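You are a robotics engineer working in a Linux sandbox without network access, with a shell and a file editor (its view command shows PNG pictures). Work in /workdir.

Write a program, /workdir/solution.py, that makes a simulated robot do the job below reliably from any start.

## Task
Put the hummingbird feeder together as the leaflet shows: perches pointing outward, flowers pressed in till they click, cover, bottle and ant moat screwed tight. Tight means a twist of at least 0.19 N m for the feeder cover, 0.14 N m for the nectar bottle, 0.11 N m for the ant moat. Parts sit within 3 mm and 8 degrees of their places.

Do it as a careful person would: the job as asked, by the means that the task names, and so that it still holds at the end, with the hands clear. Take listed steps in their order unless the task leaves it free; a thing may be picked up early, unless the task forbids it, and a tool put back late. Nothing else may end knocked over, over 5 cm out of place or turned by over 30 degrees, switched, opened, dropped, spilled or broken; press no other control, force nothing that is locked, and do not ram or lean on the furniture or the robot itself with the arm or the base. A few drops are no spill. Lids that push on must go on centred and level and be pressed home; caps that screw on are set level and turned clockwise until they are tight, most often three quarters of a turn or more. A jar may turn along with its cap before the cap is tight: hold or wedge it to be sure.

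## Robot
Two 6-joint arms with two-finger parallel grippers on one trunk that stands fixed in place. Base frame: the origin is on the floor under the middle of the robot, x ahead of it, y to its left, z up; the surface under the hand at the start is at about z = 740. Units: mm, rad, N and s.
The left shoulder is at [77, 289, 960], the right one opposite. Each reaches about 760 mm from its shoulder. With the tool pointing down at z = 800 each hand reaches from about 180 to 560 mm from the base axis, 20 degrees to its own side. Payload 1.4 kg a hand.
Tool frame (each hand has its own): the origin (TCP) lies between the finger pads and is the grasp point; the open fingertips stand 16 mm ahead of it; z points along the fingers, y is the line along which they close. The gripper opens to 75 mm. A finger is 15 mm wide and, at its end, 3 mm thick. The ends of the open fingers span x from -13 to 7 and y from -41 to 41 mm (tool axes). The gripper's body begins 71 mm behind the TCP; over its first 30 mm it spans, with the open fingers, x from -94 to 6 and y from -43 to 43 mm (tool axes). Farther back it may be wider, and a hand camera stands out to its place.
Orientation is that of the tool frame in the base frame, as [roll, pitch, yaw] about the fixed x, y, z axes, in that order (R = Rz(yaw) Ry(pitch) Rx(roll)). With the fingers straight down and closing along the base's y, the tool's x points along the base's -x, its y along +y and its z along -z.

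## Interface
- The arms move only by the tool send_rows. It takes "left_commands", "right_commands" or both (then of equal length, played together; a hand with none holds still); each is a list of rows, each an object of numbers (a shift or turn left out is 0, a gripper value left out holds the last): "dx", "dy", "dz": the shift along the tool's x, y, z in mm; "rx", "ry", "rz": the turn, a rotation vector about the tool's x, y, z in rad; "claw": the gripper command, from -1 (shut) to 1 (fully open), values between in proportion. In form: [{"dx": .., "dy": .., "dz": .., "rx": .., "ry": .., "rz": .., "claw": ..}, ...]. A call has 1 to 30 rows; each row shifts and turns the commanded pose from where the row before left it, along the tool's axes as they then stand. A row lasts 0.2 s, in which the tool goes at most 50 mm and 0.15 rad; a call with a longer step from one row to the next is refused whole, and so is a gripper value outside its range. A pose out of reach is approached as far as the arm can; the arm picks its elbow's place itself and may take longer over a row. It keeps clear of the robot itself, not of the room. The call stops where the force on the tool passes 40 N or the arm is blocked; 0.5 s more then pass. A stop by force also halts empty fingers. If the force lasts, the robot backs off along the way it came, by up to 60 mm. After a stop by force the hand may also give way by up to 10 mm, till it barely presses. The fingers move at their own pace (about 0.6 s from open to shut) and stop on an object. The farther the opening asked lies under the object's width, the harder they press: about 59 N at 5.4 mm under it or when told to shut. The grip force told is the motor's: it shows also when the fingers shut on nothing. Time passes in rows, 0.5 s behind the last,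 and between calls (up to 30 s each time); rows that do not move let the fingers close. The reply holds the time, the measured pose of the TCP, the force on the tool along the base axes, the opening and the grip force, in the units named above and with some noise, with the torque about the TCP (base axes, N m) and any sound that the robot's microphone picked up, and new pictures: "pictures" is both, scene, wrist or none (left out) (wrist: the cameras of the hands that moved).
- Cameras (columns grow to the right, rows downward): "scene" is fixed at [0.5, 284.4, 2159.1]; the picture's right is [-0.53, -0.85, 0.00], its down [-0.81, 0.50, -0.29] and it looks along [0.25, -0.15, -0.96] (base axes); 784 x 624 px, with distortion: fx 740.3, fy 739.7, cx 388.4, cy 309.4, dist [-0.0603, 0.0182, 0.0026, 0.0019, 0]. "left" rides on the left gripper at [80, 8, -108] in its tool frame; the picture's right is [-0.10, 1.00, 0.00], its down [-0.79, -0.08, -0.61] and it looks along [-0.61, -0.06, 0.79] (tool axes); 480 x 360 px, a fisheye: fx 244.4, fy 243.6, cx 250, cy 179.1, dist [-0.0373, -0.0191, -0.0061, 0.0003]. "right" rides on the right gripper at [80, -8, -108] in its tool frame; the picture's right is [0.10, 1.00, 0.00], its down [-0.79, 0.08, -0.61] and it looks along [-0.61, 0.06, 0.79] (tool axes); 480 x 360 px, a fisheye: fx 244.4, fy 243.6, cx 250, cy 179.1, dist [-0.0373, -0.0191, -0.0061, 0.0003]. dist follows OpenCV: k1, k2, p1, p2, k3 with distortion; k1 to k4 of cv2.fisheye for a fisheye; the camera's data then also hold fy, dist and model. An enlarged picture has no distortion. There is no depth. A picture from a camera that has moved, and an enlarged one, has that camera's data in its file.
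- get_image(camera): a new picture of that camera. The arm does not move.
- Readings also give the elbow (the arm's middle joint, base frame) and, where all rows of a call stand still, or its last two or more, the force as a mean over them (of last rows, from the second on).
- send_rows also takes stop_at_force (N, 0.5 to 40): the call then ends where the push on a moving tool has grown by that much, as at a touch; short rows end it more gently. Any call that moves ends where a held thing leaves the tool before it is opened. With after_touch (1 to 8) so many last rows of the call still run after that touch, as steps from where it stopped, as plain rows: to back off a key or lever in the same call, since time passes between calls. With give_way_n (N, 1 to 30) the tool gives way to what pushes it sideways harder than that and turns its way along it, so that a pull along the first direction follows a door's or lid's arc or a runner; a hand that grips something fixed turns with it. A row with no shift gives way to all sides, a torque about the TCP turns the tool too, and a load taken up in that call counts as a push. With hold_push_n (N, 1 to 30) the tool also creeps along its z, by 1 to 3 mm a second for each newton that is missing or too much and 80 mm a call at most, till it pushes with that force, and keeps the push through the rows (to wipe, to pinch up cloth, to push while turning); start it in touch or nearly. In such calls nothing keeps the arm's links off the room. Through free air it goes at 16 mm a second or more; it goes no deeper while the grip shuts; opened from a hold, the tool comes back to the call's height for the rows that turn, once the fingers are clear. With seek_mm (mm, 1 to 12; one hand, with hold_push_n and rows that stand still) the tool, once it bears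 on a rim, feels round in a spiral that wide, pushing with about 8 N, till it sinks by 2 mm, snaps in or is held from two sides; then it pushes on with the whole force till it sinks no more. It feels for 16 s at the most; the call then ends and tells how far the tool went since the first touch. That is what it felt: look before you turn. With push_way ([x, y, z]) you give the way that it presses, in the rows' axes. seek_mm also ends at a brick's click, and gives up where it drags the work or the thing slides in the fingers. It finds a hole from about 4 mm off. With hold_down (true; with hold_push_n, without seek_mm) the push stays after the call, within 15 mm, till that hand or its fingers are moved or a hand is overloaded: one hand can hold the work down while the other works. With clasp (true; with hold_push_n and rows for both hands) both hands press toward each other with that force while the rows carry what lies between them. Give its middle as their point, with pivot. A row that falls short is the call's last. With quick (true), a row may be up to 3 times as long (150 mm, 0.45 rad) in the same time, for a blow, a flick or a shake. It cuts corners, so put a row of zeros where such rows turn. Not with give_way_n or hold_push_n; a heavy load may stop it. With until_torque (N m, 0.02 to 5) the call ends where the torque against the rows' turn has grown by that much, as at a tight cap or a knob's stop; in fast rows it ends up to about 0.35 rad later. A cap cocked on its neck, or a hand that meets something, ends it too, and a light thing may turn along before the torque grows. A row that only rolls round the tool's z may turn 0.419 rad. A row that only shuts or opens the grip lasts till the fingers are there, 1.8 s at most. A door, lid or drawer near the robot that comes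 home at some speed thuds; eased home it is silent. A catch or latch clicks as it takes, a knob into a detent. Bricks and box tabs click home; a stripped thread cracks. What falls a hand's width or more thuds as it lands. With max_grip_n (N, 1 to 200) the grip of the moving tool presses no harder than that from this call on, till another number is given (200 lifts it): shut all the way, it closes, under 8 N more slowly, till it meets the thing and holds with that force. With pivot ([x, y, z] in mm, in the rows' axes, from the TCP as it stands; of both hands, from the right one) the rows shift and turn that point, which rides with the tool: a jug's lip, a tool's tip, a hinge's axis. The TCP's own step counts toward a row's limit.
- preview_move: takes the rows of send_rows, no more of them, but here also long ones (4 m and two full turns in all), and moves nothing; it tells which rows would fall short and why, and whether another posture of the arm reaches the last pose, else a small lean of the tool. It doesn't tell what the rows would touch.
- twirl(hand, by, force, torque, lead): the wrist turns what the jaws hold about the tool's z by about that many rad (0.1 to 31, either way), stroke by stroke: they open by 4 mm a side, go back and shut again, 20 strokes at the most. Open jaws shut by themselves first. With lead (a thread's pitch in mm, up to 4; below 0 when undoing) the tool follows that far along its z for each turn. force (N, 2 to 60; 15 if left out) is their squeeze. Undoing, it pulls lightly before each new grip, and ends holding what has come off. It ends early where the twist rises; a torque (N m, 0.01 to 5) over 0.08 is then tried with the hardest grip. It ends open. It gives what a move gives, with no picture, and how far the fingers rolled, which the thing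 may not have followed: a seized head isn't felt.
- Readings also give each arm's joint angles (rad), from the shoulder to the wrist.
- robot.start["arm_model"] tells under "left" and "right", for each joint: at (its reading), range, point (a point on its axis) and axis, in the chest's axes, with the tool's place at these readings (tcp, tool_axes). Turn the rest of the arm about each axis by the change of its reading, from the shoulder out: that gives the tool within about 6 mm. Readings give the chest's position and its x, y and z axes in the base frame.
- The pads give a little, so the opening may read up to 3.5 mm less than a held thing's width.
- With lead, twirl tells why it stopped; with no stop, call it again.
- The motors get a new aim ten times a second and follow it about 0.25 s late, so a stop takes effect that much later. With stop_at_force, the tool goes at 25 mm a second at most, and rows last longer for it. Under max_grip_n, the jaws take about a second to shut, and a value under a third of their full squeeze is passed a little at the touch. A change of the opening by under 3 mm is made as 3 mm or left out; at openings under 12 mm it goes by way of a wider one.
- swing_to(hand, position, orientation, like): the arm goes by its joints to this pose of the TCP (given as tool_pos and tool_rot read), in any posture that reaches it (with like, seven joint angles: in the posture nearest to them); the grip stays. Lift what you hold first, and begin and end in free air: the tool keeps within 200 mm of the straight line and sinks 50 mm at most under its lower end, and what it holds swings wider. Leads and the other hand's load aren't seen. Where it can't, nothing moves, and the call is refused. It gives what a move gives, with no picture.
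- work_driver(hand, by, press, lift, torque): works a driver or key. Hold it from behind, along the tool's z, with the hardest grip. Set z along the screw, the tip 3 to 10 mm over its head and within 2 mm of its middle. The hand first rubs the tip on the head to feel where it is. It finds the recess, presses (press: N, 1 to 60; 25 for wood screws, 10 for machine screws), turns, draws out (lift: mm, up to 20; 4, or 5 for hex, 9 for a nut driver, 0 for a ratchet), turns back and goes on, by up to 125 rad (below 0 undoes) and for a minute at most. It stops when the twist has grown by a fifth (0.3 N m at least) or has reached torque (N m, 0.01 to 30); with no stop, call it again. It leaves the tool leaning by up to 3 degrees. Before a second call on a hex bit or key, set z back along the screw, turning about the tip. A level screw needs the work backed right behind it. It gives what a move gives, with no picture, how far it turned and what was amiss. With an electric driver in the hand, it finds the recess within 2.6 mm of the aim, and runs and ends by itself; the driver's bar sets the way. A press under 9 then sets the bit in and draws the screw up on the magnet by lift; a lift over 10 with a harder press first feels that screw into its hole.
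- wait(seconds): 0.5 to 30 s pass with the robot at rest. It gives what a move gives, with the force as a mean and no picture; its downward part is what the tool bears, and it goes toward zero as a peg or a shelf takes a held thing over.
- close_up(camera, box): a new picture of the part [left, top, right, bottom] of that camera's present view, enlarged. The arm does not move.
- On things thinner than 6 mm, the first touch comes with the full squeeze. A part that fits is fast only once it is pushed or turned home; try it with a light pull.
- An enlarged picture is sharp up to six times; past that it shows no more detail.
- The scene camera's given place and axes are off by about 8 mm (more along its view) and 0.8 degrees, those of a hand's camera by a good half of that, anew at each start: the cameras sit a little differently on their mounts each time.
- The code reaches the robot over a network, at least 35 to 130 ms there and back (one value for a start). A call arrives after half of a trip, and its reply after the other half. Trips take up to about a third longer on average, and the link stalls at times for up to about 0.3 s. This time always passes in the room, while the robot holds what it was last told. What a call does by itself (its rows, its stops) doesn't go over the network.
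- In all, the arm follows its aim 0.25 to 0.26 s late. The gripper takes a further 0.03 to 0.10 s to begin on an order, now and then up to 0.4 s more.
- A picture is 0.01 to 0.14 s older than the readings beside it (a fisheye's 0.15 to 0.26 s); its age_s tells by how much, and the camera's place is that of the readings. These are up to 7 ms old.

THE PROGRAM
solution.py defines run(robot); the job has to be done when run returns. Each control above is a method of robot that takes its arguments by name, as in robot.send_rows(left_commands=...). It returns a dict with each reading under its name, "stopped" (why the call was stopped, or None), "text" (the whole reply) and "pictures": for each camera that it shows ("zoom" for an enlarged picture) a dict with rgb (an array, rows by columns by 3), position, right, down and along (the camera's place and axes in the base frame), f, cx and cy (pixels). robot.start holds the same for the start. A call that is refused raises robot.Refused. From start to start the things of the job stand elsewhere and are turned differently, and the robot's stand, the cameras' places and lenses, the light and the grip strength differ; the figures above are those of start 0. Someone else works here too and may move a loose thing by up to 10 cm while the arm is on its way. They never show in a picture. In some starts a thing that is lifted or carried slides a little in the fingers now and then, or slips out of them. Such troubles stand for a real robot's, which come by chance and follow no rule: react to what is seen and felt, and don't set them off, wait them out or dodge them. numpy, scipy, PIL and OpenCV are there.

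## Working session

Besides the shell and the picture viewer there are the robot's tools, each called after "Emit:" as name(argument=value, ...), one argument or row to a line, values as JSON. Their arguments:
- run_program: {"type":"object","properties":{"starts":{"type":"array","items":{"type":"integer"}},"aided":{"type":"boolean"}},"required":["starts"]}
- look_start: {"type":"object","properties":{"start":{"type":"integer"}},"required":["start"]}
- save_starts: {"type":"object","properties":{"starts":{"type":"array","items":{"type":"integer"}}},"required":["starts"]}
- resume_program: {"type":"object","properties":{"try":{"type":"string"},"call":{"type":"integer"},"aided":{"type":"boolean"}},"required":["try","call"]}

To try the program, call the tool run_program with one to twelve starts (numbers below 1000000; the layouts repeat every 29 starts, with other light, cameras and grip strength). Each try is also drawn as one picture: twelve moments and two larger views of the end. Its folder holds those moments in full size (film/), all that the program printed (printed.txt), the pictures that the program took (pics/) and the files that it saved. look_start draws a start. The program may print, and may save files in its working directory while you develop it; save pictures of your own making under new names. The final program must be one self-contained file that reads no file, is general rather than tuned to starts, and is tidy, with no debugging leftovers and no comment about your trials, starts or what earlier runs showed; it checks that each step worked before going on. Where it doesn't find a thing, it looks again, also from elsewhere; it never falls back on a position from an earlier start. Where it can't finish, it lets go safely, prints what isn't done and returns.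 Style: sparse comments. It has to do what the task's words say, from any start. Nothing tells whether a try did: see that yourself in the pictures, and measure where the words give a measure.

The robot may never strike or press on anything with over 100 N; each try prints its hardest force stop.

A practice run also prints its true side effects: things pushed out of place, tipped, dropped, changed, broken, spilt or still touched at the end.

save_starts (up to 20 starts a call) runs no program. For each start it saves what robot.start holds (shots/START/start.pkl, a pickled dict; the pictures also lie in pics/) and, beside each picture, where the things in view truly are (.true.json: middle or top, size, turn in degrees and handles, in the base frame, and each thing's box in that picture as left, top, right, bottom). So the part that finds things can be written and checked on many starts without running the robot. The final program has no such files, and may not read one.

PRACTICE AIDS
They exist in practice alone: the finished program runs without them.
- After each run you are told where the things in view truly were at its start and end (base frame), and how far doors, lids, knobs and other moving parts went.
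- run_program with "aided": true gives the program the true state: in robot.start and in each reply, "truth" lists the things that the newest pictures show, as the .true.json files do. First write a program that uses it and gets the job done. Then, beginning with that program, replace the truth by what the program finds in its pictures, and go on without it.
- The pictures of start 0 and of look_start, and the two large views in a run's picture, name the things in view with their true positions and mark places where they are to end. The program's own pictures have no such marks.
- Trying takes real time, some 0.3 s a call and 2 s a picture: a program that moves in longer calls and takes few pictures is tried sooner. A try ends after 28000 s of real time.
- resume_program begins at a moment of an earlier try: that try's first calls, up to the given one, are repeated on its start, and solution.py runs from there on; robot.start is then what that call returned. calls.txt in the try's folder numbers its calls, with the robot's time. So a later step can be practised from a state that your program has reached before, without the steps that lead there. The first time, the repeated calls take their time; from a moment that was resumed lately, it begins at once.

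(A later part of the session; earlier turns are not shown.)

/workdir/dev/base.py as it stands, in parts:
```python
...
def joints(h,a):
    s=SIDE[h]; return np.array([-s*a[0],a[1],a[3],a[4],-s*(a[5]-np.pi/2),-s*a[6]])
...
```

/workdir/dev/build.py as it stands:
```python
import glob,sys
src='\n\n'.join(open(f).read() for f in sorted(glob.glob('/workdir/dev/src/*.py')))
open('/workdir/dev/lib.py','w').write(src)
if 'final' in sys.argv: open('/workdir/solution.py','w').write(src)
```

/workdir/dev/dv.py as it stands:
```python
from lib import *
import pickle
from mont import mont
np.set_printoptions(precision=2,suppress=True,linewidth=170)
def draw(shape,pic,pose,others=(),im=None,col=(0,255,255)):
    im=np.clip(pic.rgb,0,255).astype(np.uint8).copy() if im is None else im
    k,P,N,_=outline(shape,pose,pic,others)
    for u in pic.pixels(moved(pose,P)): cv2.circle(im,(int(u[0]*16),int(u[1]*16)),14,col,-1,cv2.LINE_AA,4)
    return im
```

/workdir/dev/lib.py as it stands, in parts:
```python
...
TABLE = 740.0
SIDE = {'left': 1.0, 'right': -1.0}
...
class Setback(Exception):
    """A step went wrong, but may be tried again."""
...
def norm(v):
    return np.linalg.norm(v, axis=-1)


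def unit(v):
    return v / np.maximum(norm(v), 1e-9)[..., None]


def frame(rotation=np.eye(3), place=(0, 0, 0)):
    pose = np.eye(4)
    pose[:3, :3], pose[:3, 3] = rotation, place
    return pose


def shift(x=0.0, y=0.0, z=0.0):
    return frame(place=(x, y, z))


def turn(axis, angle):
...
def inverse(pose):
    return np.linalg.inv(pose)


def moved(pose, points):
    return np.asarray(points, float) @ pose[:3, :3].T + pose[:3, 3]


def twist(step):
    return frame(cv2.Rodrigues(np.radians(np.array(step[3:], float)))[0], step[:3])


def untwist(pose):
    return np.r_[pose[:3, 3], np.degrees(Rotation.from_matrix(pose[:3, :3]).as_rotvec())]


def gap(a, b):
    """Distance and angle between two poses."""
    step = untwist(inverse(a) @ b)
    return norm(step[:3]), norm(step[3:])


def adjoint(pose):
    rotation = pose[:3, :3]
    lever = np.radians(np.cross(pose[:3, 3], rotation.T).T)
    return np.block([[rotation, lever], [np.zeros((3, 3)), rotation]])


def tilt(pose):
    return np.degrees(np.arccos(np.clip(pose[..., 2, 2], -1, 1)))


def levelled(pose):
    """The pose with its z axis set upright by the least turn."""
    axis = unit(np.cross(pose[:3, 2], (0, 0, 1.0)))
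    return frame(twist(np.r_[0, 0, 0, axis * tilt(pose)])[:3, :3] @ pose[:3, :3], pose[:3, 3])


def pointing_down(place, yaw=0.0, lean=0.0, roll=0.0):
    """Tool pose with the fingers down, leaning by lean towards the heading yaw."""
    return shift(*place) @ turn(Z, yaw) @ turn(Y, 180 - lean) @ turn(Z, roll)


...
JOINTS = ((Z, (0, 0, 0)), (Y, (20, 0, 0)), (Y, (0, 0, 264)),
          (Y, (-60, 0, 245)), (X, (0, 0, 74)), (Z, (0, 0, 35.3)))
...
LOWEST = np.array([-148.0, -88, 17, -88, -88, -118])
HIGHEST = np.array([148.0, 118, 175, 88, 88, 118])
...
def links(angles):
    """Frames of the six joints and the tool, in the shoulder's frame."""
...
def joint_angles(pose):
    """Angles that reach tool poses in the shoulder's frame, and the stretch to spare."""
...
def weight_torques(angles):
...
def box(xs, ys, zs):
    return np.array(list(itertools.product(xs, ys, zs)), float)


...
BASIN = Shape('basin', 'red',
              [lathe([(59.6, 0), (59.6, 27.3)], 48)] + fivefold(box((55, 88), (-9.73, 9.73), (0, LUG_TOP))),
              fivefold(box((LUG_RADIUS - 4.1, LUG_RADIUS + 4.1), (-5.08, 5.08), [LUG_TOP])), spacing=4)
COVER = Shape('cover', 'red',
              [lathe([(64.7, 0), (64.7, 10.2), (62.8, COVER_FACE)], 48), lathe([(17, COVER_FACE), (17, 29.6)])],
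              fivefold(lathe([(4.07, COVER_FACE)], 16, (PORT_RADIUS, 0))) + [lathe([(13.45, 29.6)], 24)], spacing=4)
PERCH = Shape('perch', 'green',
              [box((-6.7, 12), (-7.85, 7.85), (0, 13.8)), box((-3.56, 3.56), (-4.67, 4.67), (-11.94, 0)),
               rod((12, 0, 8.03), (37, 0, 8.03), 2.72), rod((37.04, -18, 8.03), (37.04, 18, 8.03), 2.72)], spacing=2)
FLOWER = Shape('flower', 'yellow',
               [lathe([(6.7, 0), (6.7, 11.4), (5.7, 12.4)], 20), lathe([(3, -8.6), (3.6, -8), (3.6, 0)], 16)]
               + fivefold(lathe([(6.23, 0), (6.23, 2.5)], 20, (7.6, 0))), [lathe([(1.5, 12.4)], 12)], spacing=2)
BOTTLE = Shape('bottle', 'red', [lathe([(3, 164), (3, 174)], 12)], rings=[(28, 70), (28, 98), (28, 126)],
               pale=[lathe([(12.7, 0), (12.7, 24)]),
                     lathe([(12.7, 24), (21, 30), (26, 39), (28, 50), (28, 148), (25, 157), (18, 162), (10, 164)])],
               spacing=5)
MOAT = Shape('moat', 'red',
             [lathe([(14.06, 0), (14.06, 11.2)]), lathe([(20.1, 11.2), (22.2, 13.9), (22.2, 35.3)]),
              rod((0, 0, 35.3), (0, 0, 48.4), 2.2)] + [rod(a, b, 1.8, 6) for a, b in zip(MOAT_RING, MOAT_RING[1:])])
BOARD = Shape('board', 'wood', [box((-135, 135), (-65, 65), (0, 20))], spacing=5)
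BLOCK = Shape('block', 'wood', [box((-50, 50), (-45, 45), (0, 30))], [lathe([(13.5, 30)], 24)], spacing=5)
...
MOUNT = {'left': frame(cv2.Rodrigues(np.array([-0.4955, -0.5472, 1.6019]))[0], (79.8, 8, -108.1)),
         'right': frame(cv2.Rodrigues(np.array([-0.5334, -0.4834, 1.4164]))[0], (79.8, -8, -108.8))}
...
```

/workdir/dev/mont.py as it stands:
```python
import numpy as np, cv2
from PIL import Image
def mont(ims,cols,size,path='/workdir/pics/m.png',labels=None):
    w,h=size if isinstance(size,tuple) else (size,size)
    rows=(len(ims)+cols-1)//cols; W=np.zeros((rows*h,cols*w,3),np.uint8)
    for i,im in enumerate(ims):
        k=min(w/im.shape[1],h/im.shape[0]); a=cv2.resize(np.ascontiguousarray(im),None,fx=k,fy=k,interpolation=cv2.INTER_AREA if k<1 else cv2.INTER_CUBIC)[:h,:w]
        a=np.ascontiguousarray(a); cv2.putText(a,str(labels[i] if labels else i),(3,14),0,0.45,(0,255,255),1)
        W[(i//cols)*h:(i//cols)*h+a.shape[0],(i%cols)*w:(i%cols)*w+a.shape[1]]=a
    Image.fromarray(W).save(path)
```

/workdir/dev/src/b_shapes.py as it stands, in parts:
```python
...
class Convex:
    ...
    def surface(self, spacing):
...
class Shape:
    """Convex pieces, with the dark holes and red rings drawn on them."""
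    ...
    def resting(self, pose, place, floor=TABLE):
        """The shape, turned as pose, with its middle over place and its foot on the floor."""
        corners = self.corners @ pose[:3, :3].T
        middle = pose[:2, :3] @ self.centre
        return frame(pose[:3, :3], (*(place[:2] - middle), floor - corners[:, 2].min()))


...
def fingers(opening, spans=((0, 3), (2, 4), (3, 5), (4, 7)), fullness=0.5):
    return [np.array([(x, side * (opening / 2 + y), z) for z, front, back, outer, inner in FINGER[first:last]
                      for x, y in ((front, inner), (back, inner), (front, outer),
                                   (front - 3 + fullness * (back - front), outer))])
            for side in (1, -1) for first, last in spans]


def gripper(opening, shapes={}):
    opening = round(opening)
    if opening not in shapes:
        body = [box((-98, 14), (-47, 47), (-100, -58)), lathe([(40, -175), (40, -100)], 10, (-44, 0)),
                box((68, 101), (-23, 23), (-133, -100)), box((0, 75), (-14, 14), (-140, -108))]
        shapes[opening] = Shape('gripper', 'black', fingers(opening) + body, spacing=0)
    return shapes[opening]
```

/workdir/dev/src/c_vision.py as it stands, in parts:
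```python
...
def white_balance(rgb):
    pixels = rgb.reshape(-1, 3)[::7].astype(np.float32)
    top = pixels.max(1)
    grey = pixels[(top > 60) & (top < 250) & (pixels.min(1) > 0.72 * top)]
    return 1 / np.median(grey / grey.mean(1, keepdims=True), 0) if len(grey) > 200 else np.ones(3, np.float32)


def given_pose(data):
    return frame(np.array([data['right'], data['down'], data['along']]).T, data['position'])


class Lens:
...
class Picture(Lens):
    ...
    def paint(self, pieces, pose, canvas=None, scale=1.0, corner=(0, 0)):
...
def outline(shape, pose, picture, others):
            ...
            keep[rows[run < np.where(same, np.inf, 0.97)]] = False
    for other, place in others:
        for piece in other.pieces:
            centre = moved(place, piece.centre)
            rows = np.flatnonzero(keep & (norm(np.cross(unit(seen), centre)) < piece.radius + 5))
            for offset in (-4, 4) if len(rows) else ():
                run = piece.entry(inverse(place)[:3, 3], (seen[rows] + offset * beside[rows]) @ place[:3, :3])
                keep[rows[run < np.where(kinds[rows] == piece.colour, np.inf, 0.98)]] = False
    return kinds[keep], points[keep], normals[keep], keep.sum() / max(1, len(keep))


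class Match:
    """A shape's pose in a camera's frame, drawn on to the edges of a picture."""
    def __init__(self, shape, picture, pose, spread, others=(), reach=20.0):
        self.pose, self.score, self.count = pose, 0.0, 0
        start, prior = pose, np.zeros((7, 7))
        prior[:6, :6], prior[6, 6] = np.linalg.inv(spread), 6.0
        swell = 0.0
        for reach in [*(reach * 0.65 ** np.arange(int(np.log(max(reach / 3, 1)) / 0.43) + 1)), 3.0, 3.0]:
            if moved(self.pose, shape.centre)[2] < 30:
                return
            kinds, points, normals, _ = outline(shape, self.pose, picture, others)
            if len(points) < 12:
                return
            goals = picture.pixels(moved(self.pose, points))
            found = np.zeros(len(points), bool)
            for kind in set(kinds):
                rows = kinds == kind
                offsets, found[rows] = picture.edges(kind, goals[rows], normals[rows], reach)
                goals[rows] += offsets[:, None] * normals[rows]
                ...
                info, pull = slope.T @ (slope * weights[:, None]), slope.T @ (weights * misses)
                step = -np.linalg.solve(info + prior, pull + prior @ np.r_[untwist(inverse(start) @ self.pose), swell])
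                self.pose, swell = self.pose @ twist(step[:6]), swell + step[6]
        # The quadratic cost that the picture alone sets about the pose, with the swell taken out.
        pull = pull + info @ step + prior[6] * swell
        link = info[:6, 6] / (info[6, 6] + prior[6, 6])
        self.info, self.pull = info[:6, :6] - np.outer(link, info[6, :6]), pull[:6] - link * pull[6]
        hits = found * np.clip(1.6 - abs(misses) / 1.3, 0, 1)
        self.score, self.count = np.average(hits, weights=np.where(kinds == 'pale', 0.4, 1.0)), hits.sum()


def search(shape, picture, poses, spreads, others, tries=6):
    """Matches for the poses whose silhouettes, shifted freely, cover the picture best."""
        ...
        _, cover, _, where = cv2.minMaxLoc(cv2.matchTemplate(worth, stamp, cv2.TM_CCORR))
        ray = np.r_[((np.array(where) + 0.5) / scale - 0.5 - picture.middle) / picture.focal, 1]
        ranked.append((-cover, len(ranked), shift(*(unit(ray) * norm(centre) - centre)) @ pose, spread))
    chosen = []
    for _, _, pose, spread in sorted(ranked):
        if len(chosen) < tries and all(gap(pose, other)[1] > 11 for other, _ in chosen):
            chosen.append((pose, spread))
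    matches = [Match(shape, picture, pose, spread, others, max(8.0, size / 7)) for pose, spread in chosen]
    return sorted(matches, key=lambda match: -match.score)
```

View /workdir/pics/m.png

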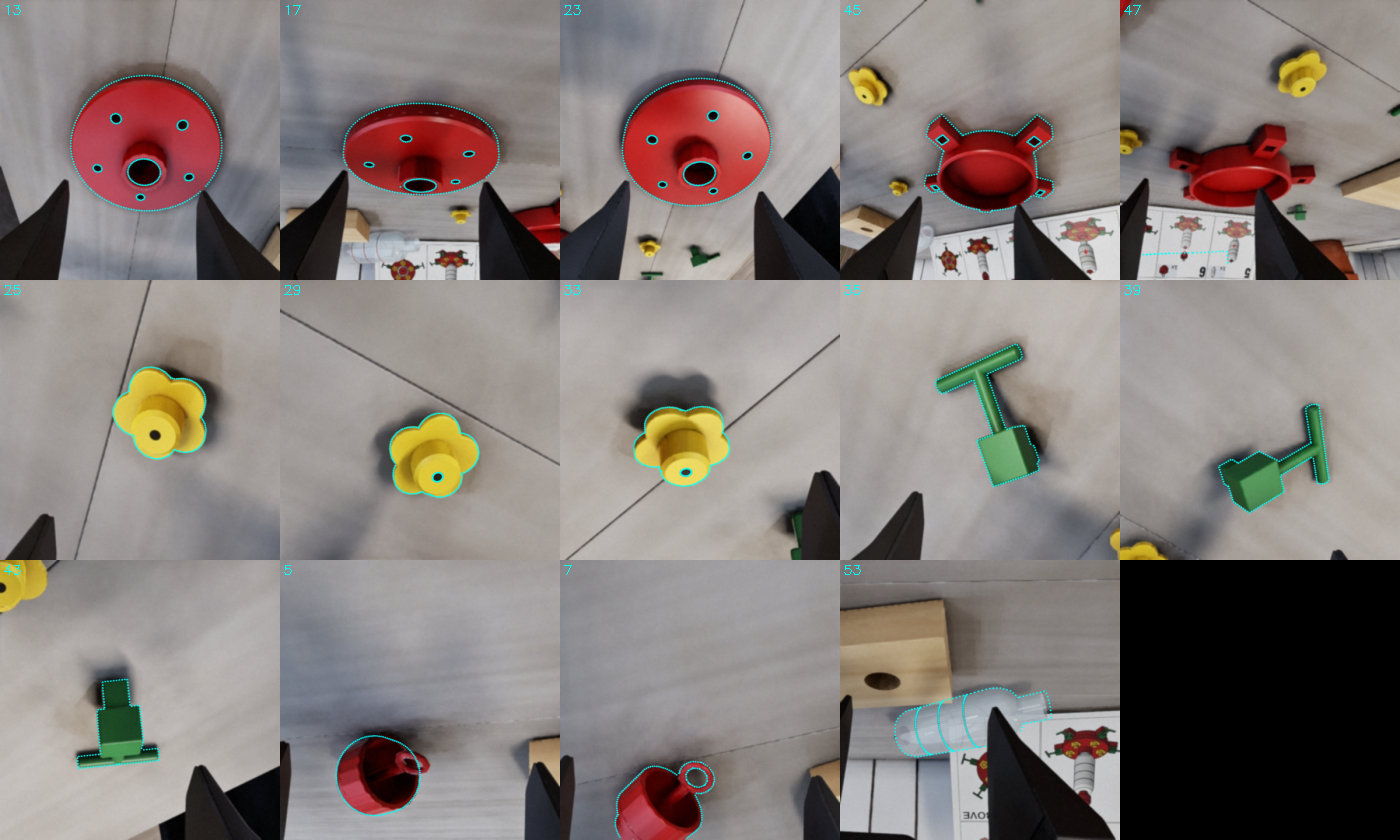

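```bash
cd /workdir/dev; python - <<'E'
p='src/c_vision.py'; s=open(p).read()
s=s.replace("self.pose, self.score, self.count = pose, 0.0, 0","self.pose, self.score, self.merit = pose, 0.0, -np.inf")
s=s.replace("""        self.score, self.count = np.average(hits, weights=np.where(kinds == 'pale', 0.4, 1.0)), hits.sum()
""","""        weights = np.where(kinds == 'pale', 0.4, 1.0)
        self.score, self.merit = np.average(hits, weights=weights), (hits - 0.55) @ weights
""")
s=s.replace("key=lambda match: -match.score","key=lambda match: -match.merit")
s=s.replace("return kinds[keep], points[keep], normals[keep], keep.sum() / max(1, len(keep))","return kinds[keep], points[keep], normals[keep]")
s=s.replace("kinds, points, normals, _ = outline","kinds, points, normals = outline")
open(p,'w').write(s)
p='dv.py'; s=open(p).read(); s=s.replace("k,P,N,_=","k,P,N="); open(p,'w').write(s)
E
cat > src/d_estimate.py <<'E'
# -------------------------------------------------------------- estimation

def variance(*spreads):
    return np.diag(np.square(spreads, dtype=float))


class Estimate:
    """One Kalman filter over the errors of both arms and the poses of all things."""

    def __init__(self):
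        self.nodes, self.cov = [], np.zeros((0, 0))

    def enrol(self, node, spread):
        self.nodes.append(node)
        self.cov = np.pad(self.cov, (0, len(spread)))
        node.slot = slice(len(self.cov) - len(spread), len(self.cov))
        self.loosen(node, spread)

    def loosen(self, node, spread, keep=1.0):
        self.cov[node.slot] *= keep
        self.cov[:, node.slot] *= keep
        self.cov[node.slot, node.slot] += spread

    def expect(self, base, node):
        """Pose of a node in a base's frame, how it depends on the state, and its covariance."""
        pose = node.pose()
        slope = adjoint(inverse(pose)) @ (node.slope() - base.slope())
        return inverse(base.pose()) @ pose, slope, slope @ self.cov @ slope.T

    def update(self, slope, info, evidence):
        reach = self.cov @ slope.T
        gain = reach @ np.linalg.inv(np.eye(6) + info @ slope @ reach)
        self.cov -= gain @ info @ reach.T
        self.cov = (self.cov + self.cov.T) / 2
        step = gain @ evidence
        for node in self.nodes:
            node.correct(step[node.slot])

    def weigh(self, camera, thing, match):
        """What a match says beyond the expected pose, and how surprising that is."""
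        expected, slope, spread = self.expect(camera, thing)
        sight = 0.003 * inverse(match.pose)[:3, 3]
        floor = variance(0.1, 0.1, 0.1, 0.15, 0.15, 0.15)
        floor[:3, :3] += np.outer(sight, sight)
        soften = np.linalg.inv(np.eye(6) + match.info @ floor)
        info = soften @ match.info
        evidence = soften @ (match.info @ untwist(inverse(expected) @ match.pose) - match.pull)
        surprise = evidence @ np.linalg.solve(info + info @ spread @ info + 1e-4 * np.eye(6), evidence)
        return (slope, info, evidence), surprise


class Node:
    """A frame that hangs on a parent, or on the room."""

    def __init__(self, estimate, parent, local, spread):
        self.estimate, self.parent, self.local = estimate, parent, local
        estimate.enrol(self, spread)

    def pose(self):
        return self.parent.pose() @ self.local if self.parent else self.local

    def slope(self):
        slope = self.parent.slope() if self.parent else np.zeros((6, len(self.estimate.cov)))
        slope[:, self.slot] += adjoint(self.pose()) @ self.freedom()
        return slope

    def freedom(self):
        return np.eye(6)

    def correct(self, step):
        self.local = self.local @ twist(step)

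    def hang(self, parent, pose, spread):
        self.parent, self.local = parent, inverse(parent.pose()) @ pose if parent else pose
        self.estimate.loosen(self, spread, keep=0.0)


class Joints(Node):
    """The arm's chain, with an offset and a sag under gravity at each joint."""

    def __init__(self, estimate, parent):
        super().__init__(estimate, parent, np.eye(4), variance(1, 1, 1, 2.5, 2.5, 2.5, 0, 0.03, 0.15, 0.2, 0.25, 0.1))
        self.errors = np.array([0, 0, 0, 0, 0, 0, 0, 0.04, 0.08, 0.45, 0.14, 0.0])
        self.read = np.zeros(6)

    def error(self, read):
        return self.errors[:6] + self.errors[6:] * weight_torques(read)

    def note(self, read):
        self.read, self.torques = read, weight_torques(read)
        self.correct(0)

    def correct(self, step):
        self.errors += step
        self.frames = links(self.read + self.errors[:6] + self.errors[6:] * self.torques)
        self.local = self.frames[-1]

    def freedom(self):
        back = inverse(self.local)
        axes = np.array([adjoint(back @ link)[:, 3 + axis] for link, (axis, _) in zip(self.frames, JOINTS)]).T
        return np.c_[axes, axes * self.torques]


class Thing(Node):
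    def __init__(self, estimate, shape):
        super().__init__(estimate, None, np.eye(4), np.eye(6))
        self.shape, self.known, self.fitted, self.sights = shape, False, False, []

    def middle(self):
        return moved(self.pose(), self.shape.centre)

    def corners(self):
        return moved(self.pose(), self.shape.corners)
E
cat > src/e_arm.py <<'E'
# -------------------------------------------------------------------- arms

WOBBLE = variance(0.6, 0.6, 0.6, 0.12, 0.12, 0.12)
ROW_KEYS = ('dx', 'dy', 'dz', 'rx', 'ry', 'rz')


class Arm:
    """One arm. Goals are true poses; the readings and commands are off from them."""

    def __init__(self, robot, side, estimate):
        self.robot, self.side, self.estimate = robot, side, estimate
        self.shoulder = shift(60, 300 * SIDE[side], 960)
        self.base = Node(estimate, None, self.shoulder, variance(4, 4, 6, 0.5, 0.5, 0.5))
        self.joints = Joints(estimate, self.base)
        self.flange = Node(estimate, self.joints, np.eye(4), variance(2, 2, 2.5, 0.4, 0.4, 0.4))
        self.hand = Node(estimate, self.flange, np.eye(4), WOBBLE)
        self.camera = Node(estimate, self.hand, MOUNT[side], np.zeros((6, 6)))
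        self.reading = self.load = None
        self.take(robot.start)
        data = robot.start['pictures'][side]
        self.camera.name, self.camera.lens, self.camera.balance = side, Lens(data), white_balance(data['rgb'])
        self.given_mount = inverse(self.reading) @ given_pose(data)

    def take(self, reply):
        self.reply, self.opening = reply, reply[self.side + '_gripper_width']
        rotation = Rotation.from_euler('xyz', reply[self.side + '_tool_rot']).as_matrix()
        self.note(frame(rotation, reply[self.side + '_tool_pos']))

    def note(self, reading):
        if self.reading is not None:
            distance, angle = gap(self.reading, reading)
            keep = np.exp(-distance / 400 - angle / 60)
            self.hand.local = twist(untwist(self.hand.local) * keep)
            self.estimate.loosen(self.hand, WOBBLE * (1 - keep ** 2), keep)
        self.reading = reading
        self.joints.note(joint_angles(inverse(self.shoulder) @ reading)[0])

    def pose(self):
        return self.hand.pose()

    def solve(self, poses):
        """True joint angles for true tool poses, and the degrees to spare at the tightest limit."""
        angles, stretch = joint_angles(inverse(self.base.local) @ poses @ inverse(self.flange.local @ self.hand.local))
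        read = angles - self.joints.errors[:6]
        return angles, np.minimum(np.minimum(read - LOWEST, HIGHEST - read).min(-1), stretch * 0.8)

    def true_pose(self, angles):
        return self.base.local @ links(angles)[-1] @ self.flange.local @ self.hand.local

    def to_reading(self, pose):
        angles = self.solve(pose)[0]
        return self.shoulder @ links(angles - self.joints.error(angles - self.joints.error(angles)))[-1]

    def send(self, steps, opening=None, **options):
        rows = [dict(zip(ROW_KEYS, map(float, [*step[:3], *np.radians(step[3:])]))) for step in steps]
        if opening is not None:
            rows[0]['claw'] = float(np.clip(opening / 37.5 - 1, -1, 1))
        for first in range(0, len(rows), 30):
            self.take(self.robot.send_rows(**{self.side + '_commands': rows[first:first + 30]}, **options))
            if self.reply['stopped']:
                return self.reply['stopped']

    def follow(self, path, opening=None, rest=3, **options):
        readings = [self.reading] + [self.to_reading(pose) for pose in path]
        steps = [untwist(inverse(a) @ b) for a, b in zip(readings, readings[1:])]
        return self.send(steps + [np.zeros(6)] * rest, opening, **options)

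    def line(self, goal, pace=15.0, **options):
        start = self.pose()
        step = untwist(inverse(start) @ goal)
        count = int(max(norm(step[:3]) / pace, norm(step[3:]) / 5)) + 1
        return self.follow([start @ twist(step * (i + 1) / count) for i in range(count)], **options)

    def move(self, goal, within=(1.0, 1.0), tries=4, **options):
        """Goes straight to a pose, and makes up for what the soft joints leave undone."""
        for _ in range(tries):
            stopped = self.line(goal, **options)
            if stopped:
                raise Setback(f'the {self.side} arm was stopped: {stopped}')
            if np.all(np.less(gap(self.pose(), goal), within)):
                return

    def grip(self, opening, force=200):
        self.send([np.zeros(6)], opening, max_grip_n=force)
        return self.opening

    def body(self, angles=None):
        """Centres of 45 mm balls that fill the arm from the elbow to the wrist."""
        frames = self.joints.frames if angles is None else links(angles)
        spine = np.array([frames[1][:3, 3], frames[2][:3, 3], moved(frames[2], (-60, 0, 60)),
                          frames[3][:3, 3], frames[4][:3, 3]])
        return moved(self.base.local, np.linspace(spine[:-1], spine[1:], 6)[1:].reshape(-1, 3))
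E
cat > src/f_room.py <<'E'
# ---------------------------------------------------------------- the room

def turns(tilts, step, spins=(0,), top=360):
    return [turn(Z, yaw) @ turn(Y, lean) @ turn(Z, spin) for lean in tilts
            for yaw in (np.arange(0, top, step) if lean % 180 else [0]) for spin in spins]


FLAT = (BASIN, COVER, BOARD, BLOCK)
PERCH_REST = 27.0
LIKELY = {BASIN: turns([0], 0, range(0, 72, 6)), COVER: turns([0], 0, range(0, 72, 12)),
          BOARD: turns([0], 0, range(0, 180, 6)), BLOCK: turns([0], 0, range(0, 180, 9)),
          PERCH: [turn(Z, yaw) @ turn(Y, pitch) @ turn(X, roll) for yaw in range(0, 360, 10)
                  for pitch, roll in ((PERCH_REST, 0), (0, 0), (-16, 73), (-16, -73), (5, 180))],
          FLOWER: turns((0, 22, 45, 68, 90, 124, 150, 180), 20, (0, 24, 48)),
          BOTTLE: turns((0, 90), 5), MOAT: turns((0, 80, 100), 12, range(0, 180, 45))}
ANY_WAY = turns(range(0, 181, 20), 20, range(0, 360, 24))
AREAS = {BASIN: (3000, 24000), COVER: (3000, 20000), BOARD: (7000, 48000), BLOCK: (2000, 14000),
         PERCH: (110, 1500), FLOWER: (110, 1200), MOAT: (450, 3600), BOTTLE: (300, 14000)}
CHEST = Convex(box((0, 150), (-420, 420), (850, 900))).surface(20)


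class Room:
    """What is known of the things on the table, and how to look at them and move among them."""

    def __init__(self, robot):
        self.robot, self.estimate = robot, Estimate()
        self.arms = [Arm(robot, side, self.estimate) for side in SIDE]
        shapes = [BASIN, COVER, BOARD, BLOCK, BOTTLE, MOAT] + [PERCH] * 5 + [FLOWER] * 5
        self.things = [Thing(self.estimate, shape) for shape in shapes]
        self.basin, self.cover, self.board, self.block, self.bottle, self.moat = self.things[:6]

    def known(self, *without):
        return [thing for thing in self.things if thing.known and thing not in without]

    def other(self, arm):
        return self.arms[arm is self.arms[0]]

    # Pictures

    def snap(self, arm, box=None):
        if box is None:
            data = self.robot.get_image(camera=arm.side)['pictures'][arm.side]
        else:
            data = self.robot.close_up(camera=arm.side, box=box)['pictures']['zoom']
        arm.note(given_pose(data) @ inverse(arm.given_mount))
        return Picture(data, arm.camera, arm.camera.balance)

    def zoom(self, arm, points, margin):
        """An enlarged picture that shows these points with a margin around them."""
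        lens, seen = arm.camera.lens, moved(inverse(arm.camera.pose()), points)
        pixels = lens.pixels(seen)
        low, high = np.clip([pixels.min(0), pixels.max(0)], 0, lens.size)
        side = np.clip((high - low).max() + 2 * margin * lens.focal[0] / norm(seen).mean(), 64, 330)
        corner = np.clip((low + high - side) / 2, (40, 0), lens.size - (40, 0) - side)
        return self.snap(arm, [int(v) for v in (*corner, *(corner + side))])

    def around(self, camera, *without):
        view = inverse(camera.pose())
        return ([(thing.shape, view @ thing.pose()) for thing in self.known(*without)]
                + [(gripper(arm.opening), view @ arm.pose()) for arm in self.arms])

    def find_fingers(self, arm):
        """Finds where the camera truly sits on its hand, from the open fingers in its picture."""
        shape = Shape('fingers', 'black', fingers(arm.opening, ((0, 3), (2, 4)), 0), spacing=0)
        roots = Shape('roots', 'black', fingers(arm.opening + 1, ((3, 5), (4, 7))), spacing=0)
        picture = self.zoom(arm, moved(arm.pose(), shape.corners[shape.corners[:, 2] > -15]), 22)
        poses = [inverse(MOUNT[arm.side]) @ shift(x, y, z) for x in (-5, 5) for y in (-5, 5) for z in (-5, 5)]
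        spread = variance(6, 6, 6, 0.2, 0.2, 0.2)
        best = max((Match(shape, picture, pose, spread, [(roots, pose)], 30) for pose in poses),
                   key=lambda match: match.merit)
        best = Match(shape, picture, frame(poses[0][:3, :3], best.pose[:3, 3]), spread, [(roots, best.pose)], 8)
        print('fingers', arm.side, round(best.score, 2), best.merit, untwist(inverse(best.pose) @ inverse(MOUNT[arm.side])))  # DEV
        if best.score > 0.7:
            arm.camera.local = inverse(best.pose)
        return best.score > 0.7

    def doubt(self, thing, slack):
        """Covariance for a thing that may have been pushed by about slack."""
        if thing.shape in FLAT and thing.parent is None:
            return variance(slack, slack, 0, 0, 0, slack)
        return variance(slack, slack, slack, 2 * slack, 2 * slack, 2 * slack)

    def root(self, thing):
        return self.root(thing.parent) if isinstance(thing.parent, Thing) else thing

    def accept(self, camera, thing, match):
        for slack in (0, 2, 10):
            self.estimate.loosen(self.root(thing), self.doubt(self.root(thing), slack))
            news, surprise = self.estimate.weigh(camera, thing, match)
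            if surprise < 35:
                break
        self.last = surprise, slack, match.score, match.merit  # DEV
        self.estimate.update(*news)
        thing.sights.append(unit(camera.pose()[:3, 3] - thing.middle()))

    def track(self, picture, thing, least=0.75):
        """Refines a thing's pose, if the picture shows it about where it is expected."""
        pose, _, spread = self.estimate.expect(picture.camera, thing)
        spread = 4 * spread + variance(1, 1, 1, 1, 1, 1)
        scale = picture.focal[0] / norm(pose[:3, 3])
        reach = np.clip(scale * np.sqrt(np.trace(spread[:3, :3])), 6, 26)
        match = Match(thing.shape, picture, pose, spread, self.around(picture.camera, thing), reach)
        self.last = match.score, match.merit  # DEV
        if match.score < least or match.merit < 12:
            return False
        self.accept(picture.camera, thing, match)
        return True

    def recognise(self, picture, thing, place, any_way=False):
        """The best match of a loose thing near a place, searched over the ways that it may lie."""
        shape, view = thing.shape, inverse(picture.camera.pose())
        ways = ANY_WAY if any_way else LIKELY[shape]
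        eye, poses = picture.camera.pose()[:3, 3], []
        for way in ways:
            pose = shape.resting(way, place)
            rise = (moved(pose, shape.centre)[2] - place[2]) / (eye[2] - place[2])
            poses.append(view @ shift(*(rise * (eye - place))[:2]) @ pose)
        spread = variance(20, 20, 20, 2, 2, 10) if shape in FLAT else variance(20, 20, 20, 12, 12, 12)
        best = search(shape, picture, poses, [spread] * len(poses), self.around(picture.camera, thing))[0]
        pose = picture.camera.pose() @ best.pose
        foot = moved(pose, shape.corners)[:, 2].min() - TABLE
        self.last = best.score, best.merit, foot  # DEV
        if best.score > 0.75 and best.merit > 20 and -25 < foot < (25 if shape in FLAT else 55):
            return best

    def adopt(self, camera, thing, match):
        pose = camera.pose() @ match.pose
        if thing.shape in FLAT:
            pose = levelled(pose)
            thing.hang(None, shift(z=TABLE - pose[2, 3]) @ pose, variance(50, 50, 0.2, 0.05, 0.05, 30))
        else:
            thing.hang(None, pose, variance(50, 50, 50, 30, 30, 30))
        thing.known, thing.sights = True, []
        self.accept(camera, thing, match)

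    def spots(self, picture, thing):
        """Places where a wide picture has the thing's colour and nothing known accounts for it."""
        shape, eye = thing.shape, picture.camera.pose()
        taken = np.zeros(picture.size[::-1], np.uint8)
        for other, pose in self.around(picture.camera, thing):
            if other.colour == shape.colour:
                picture.paint(other.pieces, pose, taken)
        mask = picture.colour(shape.colour)[1].astype(np.uint8)
        if shape.rings:
            for colour in ('red', 'yellow', 'wood', 'green'):
                taken |= cv2.morphologyEx(picture.colour(colour)[1].astype(np.uint8), cv2.MORPH_OPEN, np.ones((5, 5)))
            value = picture.colour('pale')[0]
            mask = ((picture.colour('ring')[0] > 0.035) & (value > 0.7 * np.median(value[value > 80]))).astype(np.uint8)
        mask = mask & (1 - cv2.dilate(taken, np.ones((9, 9))))
        if shape.rings:
            mask = cv2.morphologyEx(cv2.morphologyEx(mask, cv2.MORPH_CLOSE, np.ones((21, 21))), cv2.MORPH_OPEN, np.ones((5, 5)))
        _, _, stats, centres = cv2.connectedComponentsWithStats(mask)
        places = []
        for area, centre in zip(stats[1:, cv2.CC_STAT_AREA], centres[1:]):
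            ray = eye[:3, :3] @ picture.ray(centre) if area > 12 else np.zeros(3)
            if ray[2] < -0.3:
                run = (TABLE + min(shape.centre[2], 28) + 4 - eye[2, 3]) / ray[2]
                if AREAS[shape][0] < area * (run / picture.focal[0]) ** 2 < AREAS[shape][1]:
                    places.append(eye[:3, 3] + run * ray)
        return places

    def reach_of(self, place):
        return min(norm(place[:2] - arm.shoulder[:2, 3]) for arm in self.arms)

    def discover(self, arm, things, wanted, limit=3):
        """Looks for things from where the arm stands; wanted rates places, lower is better, below 1 is tried."""
        wide, failed = self.snap(arm), []
        for thing in things:
            places = [place for place in self.spots(wide, thing) if wanted(place) < 1 and place[0] > 150
                      and not any(shape is thing.shape and norm(place - spot) < 8 for shape, spot in failed)]
            for place in sorted(places, key=wanted)[:limit]:
                picture = self.zoom(arm, place[None], thing.shape.radius * 1.25 + 12)
                match = self.recognise(picture, thing, place)
                print('   discover', thing.shape.name, place.round(), np.round(self.last, 2), bool(match))  # DEV
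                if match:
                    self.adopt(arm.camera, thing, match)
                    break
                failed.append((thing.shape, place))

    def look(self, arm, thing, *more):
        """Takes a close picture of a thing and refines it; more things in that picture are refined too."""
        spread = self.estimate.expect(arm.camera, thing)[2]
        picture = self.zoom(arm, thing.corners(), 5 + min(25, 2 * np.sqrt(np.trace(spread[:3, :3]))))
        seen = self.track(picture, thing)
        print('   look', arm.side, thing.shape.name, seen, np.round(self.last, 2), thing.middle().round(1), tilt(thing.pose()).round(1))  # DEV
        for other in more:
            self.track(picture, other)
        return seen

    # Room to move

    def obstacles(self, arm, *without):
        """Points on all that the arm may meet, and the balls that fill the other arm."""
        other = self.other(arm)
        hand = np.vstack([piece.surface(20) for piece in gripper(other.opening).pieces])
        things = [moved(thing.pose(), thing.shape.surface) for thing in self.known(arm.load, *without)]
        ends = [thing.corners()[:, 0].max() + (100 if thing is self.board else 10) for thing in self.known()]
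        return np.vstack(things + [CHEST, moved(other.pose(), hand)]), other.body(), max(ends, default=600)

    def clearance(self, arm, pose, opening, obstacles, load=None, limit=25.0):
        """The least distance from the hand at a pose, and from a load (shape, pose in the hand), to anything."""
        points, balls, back = obstacles
        hand = gripper(opening)
        corners, body = moved(pose, hand.corners), arm.body(arm.solve(pose)[0])
        least = min(limit, corners[:, 2].min() - TABLE, body[:, 2].min() - 45 - TABLE,
                    (back + 25 + 0.2 * (corners[:, 2] - TABLE) - corners[:, 0]).min(),
                    norm(balls[:, None] - body).min() - 100, norm(balls[:, None] - corners).min() - 60)
        high = points[points[:, 2] > body[-12:, 2].min() - 45 - limit]
        least = min(least, norm(high[:, None] - body[-12:]).min(initial=np.inf) - 45)
        for shape, place in [(hand, pose)] + ([(load[0], pose @ load[1])] if load else []):
            near = moved(inverse(place), points[norm(points - moved(place, shape.centre)) < shape.radius + limit])
            least = min([least] + [piece.distance(near, limit) for piece in shape.pieces])
        return least

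    def route(self, arm, goal, opening):
        """Tool poses from here to a goal: the lowest of some arches that stays clear."""
        obstacles, start = self.obstacles(arm), arm.pose()
        load = (arm.load.shape, arm.load.local) if arm.load else None
        width = max(opening, arm.opening)

        def room(pose):
            foot = moved(pose @ load[1], load[0].corners)[:, 2].min() - TABLE if load else np.inf
            return min(foot, self.clearance(arm, pose, width, obstacles, load))

        def raised(pose, height):
            inward = unit(arm.shoulder[:2, 3] - pose[:2, 3])
            for pull in (0, 0.3, 0.7, 1.2):
                via = shift(*(pull * height * inward), height) @ pose
                if arm.solve(via)[1] > 2:
                    return via

        ends, best = (room(start), room(goal)), (-np.inf, None)
        low = min(start[2, 3], goal[2, 3])
        arches = [[raised(pose, max(0, low + height - pose[2, 3])) for pose in (start, goal)]
                  for height in (0, 25, 55, 90, 130, 180, 240, 300)]
        arches += [[arch[0], self.home(arm), arch[1]] for arch in arches[::2]]
        for vias in (arch for arch in arches if all(via is not None for via in arch)):
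            path = self.sweep(arm, [start, *vias, goal], 22.0 if load else 32.0)
            spare = np.inf
            for pose in path:
                needed = min(16, *(0.6 * min(end, 15) - 1 + 0.2 * gap(pose, place)[0]
                                   for end, place in zip(ends, (start, goal))))
                spare = min(spare, room(pose) - needed)
                if spare < min(0, best[0]):
                    break
            if spare >= 0:
                return path
            best = max(best, (spare, path), key=lambda pair: pair[0])
        if best[0] < -8:
            raise Setback('no clear way was found')
        return best[1]

    def sweep(self, arm, poses, pace):
        path = []
        for a, b in zip(poses, poses[1:]):
            first, last = arm.solve(a)[0], arm.solve(b)[0]
            fine = arm.true_pose(np.linspace(first, last, 11))
            steps = np.array([gap(c, d) for c, d in zip(fine, fine[1:])]).max(0) * 10
            count = int(np.ceil(max(steps[0] / pace, steps[1] / 6.5) - 0.01))
            path += list(arm.true_pose(np.linspace(first, last, count + 1)[1:]))
        return path or poses[-1:]

    def travel(self, arm, goal, opening=None, within=(3.0, 2.0)):
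        path = self.route(arm, goal, arm.opening if opening is None else opening)
        stopped = arm.follow(path, opening)
        if stopped:
            raise Setback(f'the {arm.side} arm was stopped: {stopped}')
        if not np.all(np.less(gap(arm.pose(), goal), within)):
            arm.move(goal, within, 2)

    def home(self, arm):
        return pointing_down((270, 470 * SIDE[arm.side], 985), 35 * SIDE[arm.side], 10)

    def viewpoints(self, arm, place, distances, floor=TABLE + 50):
        """Tool poses that show a place in the free part of the camera's picture."""
        heading = np.degrees(np.arctan2(*(place[:2] - arm.shoulder[:2, 3])[::-1]))
        sight = turn(X, 18)[:3, 2]
        poses = []
        for distance, yaw, lean, roll in itertools.product(distances, (-60, -30, 0, 30, 60), (-15, 0, 15, 30), (-40, 0, 40)):
            pose = pointing_down((0, 0, 0), heading + yaw, lean, roll)
            poses.append(shift(*(place - moved(pose @ arm.camera.local, distance * sight))) @ pose)
        poses = np.array(poses)
        return poses[(arm.solve(poses)[1] > 8) & (poses[:, 2, 3] > floor) & (poses[:, 0, 3] > 190)]
E
python build.py
cat > ../solution.py <<'E'
import sys; sys.path.insert(0,'/workdir/dev')
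import importlib, exp
def run(robot): exp.run(robot)
E
cat > rec.py <<'E'
import pickle, time, numpy as np, cv2
class Rec:
    def __init__(s,robot): s.robot=robot; s.start=robot.start; s.Refused=robot.Refused; s.n=0; s.f=open('rec.pkl','wb'); s.put('start',{},robot.start); s.truth=None
    def put(s,name,kw,r):
        r=dict(r)
        if 'pictures' in r and r['pictures']: r['pictures']={k:{**v,'rgb':cv2.imencode('.png',v['rgb'])[1]} for k,v in r['pictures'].items()}
        pickle.dump((name,kw,r),s.f); s.f.flush()
    def __getattr__(s,name):
        f=getattr(s.robot,name)
        def call(**kw):
            r=f(**kw); s.n+=1; s.put(name,kw,r)
            if r.get('truth'): s.truth=r['truth']
            return r
        return call
def load(path):
    out=[]; f=open(path,'rb')
    while True:
        try: n,kw,r=pickle.load(f)
        except EOFError: return out
        out.append((n,kw,r))
def dec(r):
    r=dict(r)
    if r.get('pictures'): r['pictures']={k:{**v,'rgb':cv2.imdecode(v['rgb'],-1)} for k,v in r['pictures'].items()}
    return r
class Replay:
    class Refused(Exception): pass
    def __init__(s,path): s.log=load(path); s.start=dec(s.log[0][2]); s.n=0; s.truth=None
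    def __getattr__(s,name):
        def call(**kw):
            s.n+=1
            if s.n>=len(s.log) or s.log[s.n][0]!=name: raise EOFError(f'diverged at {s.n}: {name}')
            return dec(s.log[s.n][2])
        return call
E
cat > exp.py <<'E'
from dv import *
from rec import *
import time
def survey(room):
    for arm in room.arms: room.find_fingers(arm)
    missing=lambda:[t for t in room.things if not t.known]
    for arm in room.arms: room.discover(arm,missing(),lambda p:room.reach_of(p)/600)
    room.travel(room.arms[0],room.home(room.arms[0]))
    for arm in room.arms[::-1]:
        s=SIDE[arm.side]
        for p,yaw,lean in (((400,330*s,985),10*s,5),((430,100*s,985),-25*s,10)):
            room.travel(arm,pointing_down(p,yaw,lean))
            if missing(): room.discover(arm,missing(),lambda p:room.reach_of(p)/720)
        for i in range(7):
            t=[room.basin,room.cover][i%2]
            if not t.known or norm(t.middle()[:2]-arm.shoulder[:2,3])>620: t=room.basin
            P=room.viewpoints(arm,t.middle(),(260,340),940 if missing() else 880)
            if not len(P): continue
            room.travel(arm,P[np.random.RandomState(i).randint(len(P))]); room.look(arm,t)
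        for t in room.known():
            u=arm.camera.lens.pixels(moved(inverse(arm.camera.pose()),t.middle()))
        room.travel(arm,room.home(arm))
    for t in room.things: print(t.shape.name,t.known,t.middle().round(1),tilt(t.pose()).round(1))
    for arm in room.arms: print(arm.joints.errors, untwist(arm.flange.local), untwist(inverse(arm.shoulder)@arm.base.local))
def run(robot):
    robot=Rec(robot); t0=time.process_time()
    room=Room(robot); survey(room); print('cpu',time.process_time()-t0)
E
OMP_NUM_THREADS=1 python - <<'E'
from dv import *
import pickle
class R: start=pickle.load(open('../shots/3/start.pkl','rb'))
room=Room(R()); import time
for arm in room.arms:
    print(gap(arm.to_reading(arm.pose()),arm.reading), gap(arm.given_mount,MOUNT[arm.side]), arm.solve(room.home(arm)))
    t=time.time(); print(len(room.route(arm,room.home(arm),75)),time.time()-t)
ims=[]
for s in (0,3,6,7,10,12,15,18):
    R.start=pickle.load(open(f'../shots/{s}/start.pkl','rb')); room=Room(R()); arm=room.arms[1]
    pic=Picture(R.start['pictures']['right'],arm.camera,arm.camera.balance)
    print(s,'bottle',[p.round() for p in room.spots(pic,room.bottle)])
E
```

```text
(np.float64(0.0006232446015988881), np.float64(0.00016497562573269392)) (np.float64(0.8198168680131437), np.float64(0.04110160305780655)) (array([ 38.79,  -0.09, 102.65,  67.46,   0.66,   3.73]), np.float64(20.53655307409997))
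6 0.02575826644897461
(np.float64(0.0007290025515656113), np.float64(0.0001875858059836258)) (np.float64(0.7866046305574836), np.float64(0.08996611103883632)) (array([-38.79,  -0.09, 102.65,  67.46,  -0.66,  -3.73]), np.float64(20.53655307409997))
10 0.024165868759155273Traceback (most recent call last):
  File "<stdin>", line 12, in <module>
  File "/workdir/dev/lib.py", line 863, in spots
    taken |= cv2.morphologyEx(picture.colour(colour)[1].astype(np.uint8), cv2.MORPH_OPEN, np.ones((5, 5)))
                              ~~~~~~~~~~~~~~^^^^^^^^
  File "/workdir/dev/lib.py", line 331, in colour
    has &= ~self.colour('yellow')[1]
           ^^^^^^^^^^^^^^^^^^^^^^^^^
TypeError: ufunc 'invert' not supported for the input types, and the inputs could not be safely coerced to any supported types according to the casting rule ''safe''
```

```bash
cd /workdir/dev; sed -i "s/has &= ~self.colour('yellow')\[1\]/has \&= self.colour('yellow')[1] == 0/" src/c_vision.py; python build.py; cat > t4.py <<'E'
from dv import *
import json
class R: pass
for s in range(29):
    R.start=pickle.load(open(f'../shots/{s}/start.pkl','rb')); room=Room(R()); arm=room.arms[1]
    pic=Picture(R.start['pictures']['right'],arm.camera,arm.camera.balance)
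    tr=[t for t in json.load(open(f'../shots/{s}/pics/000_right.true.json'))['things'] if t['name']=='nectar bottle']
    print(s,[(t['centre'],t['tilt'],'box' in t) for t in tr],[tuple(p[:2].round().astype(int).tolist()) for p in room.spots(pic,room.bottle) if room.reach_of(p)<750])
E
OMP_NUM_THREADS=1 python t4.py
```

```text
0 [([539.0, -229.0, 827.0], 0, False)] [(621, -113), (699, -30)]
1 [([694.0, -297.0, 768.0], 90, True)] [(750, -153)]
2 [([587.0, -176.0, 768.0], 90, True)] [(583, -150), (701, -61), (712, 41)]
3 [([566.0, -159.0, 768.0], 90, True)] [(559, -188), (716, -75), (758, -162)]
4 [([633.0, -253.0, 768.0], 90, True)] [(639, -241)]
5 [([594.0, -28.0, 768.0], 90, True)] [(336, 409), (708, 83)]
6 [([375.0, -412.0, 768.0], 90, True)] [(361, -425), (704, -36)]
7 [([601.0, -121.0, 827.0], 0, True)] [(259, 494), (709, 599), (698, 184)]
8 [([410.0, -488.0, 768.0], 90, True)] [(413, -499), (734, -187), (752, -290)]
9 [([547.0, -344.0, 827.0], 0, True)] [(733, -207), (713, -87)]
10 [([587.0, -99.0, 768.0], 90, True)] [(629, -85), (723, 166), (752, 78)]
11 [([485.0, -475.0, 768.0], 90, True)] [(444, -471), (521, -448), (742, -57), (786, -165)]
12 [([675.0, -301.0, 767.0], 90, False)] [(733, 122), (712, 22)]
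13 [([626.0, -201.0, 768.0], 90, True)] [(351, 388), (666, 357), (739, 62)]
14 [([543.0, -227.0, 827.0], 0, True)] [(460, 620), (617, -187), (733, 56)]
15 [([581.0, -384.0, 768.0], 90, True)] [(800, -182)]
16 [([693.0, 5.0, 768.0], 90, True)] [(434, 514), (653, 386)]
17 [([426.0, -326.0, 768.0], 90, True)] [(407, -337), (536, 559)]
18 [([566.0, -263.0, 768.0], 90, True)] [(695, 57)]
19 [([475.0, -267.0, 768.0], 90, True)] [(779, 96)]
20 [([628.0, -45.0, 768.0], 90, True)] [(385, 466), (701, -67)]
21 [([400.0, -344.0, 768.0], 90, True)] [(389, -347), (722, 31), (738, 458)]
22 [([736.0, -447.0, 768.0], 90, True)] []
23 [([684.0, -93.0, 768.0], 90, True)] [(770, 108)]
24 [([678.0, -350.0, 768.0], 90, False)] [(280, 498), (372, 179), (431, 140), (471, 194), (733, 30), (752, -63)]
25 [([649.0, -275.0, 768.0], 90, True)] [(377, 377), (574, 399), (752, -34)]
26 [([616.0, -395.0, 768.0], 90, False)] [(561, 233), (765, -117)]
27 [([414.0, 33.0, 768.0], 90, True)] [(259, -274), (354, 283), (414, 84), (427, 9), (399, 434)]
28 [([727.0, -461.0, 768.0], 90, False)] [(735, -164), (693, -74)]
```

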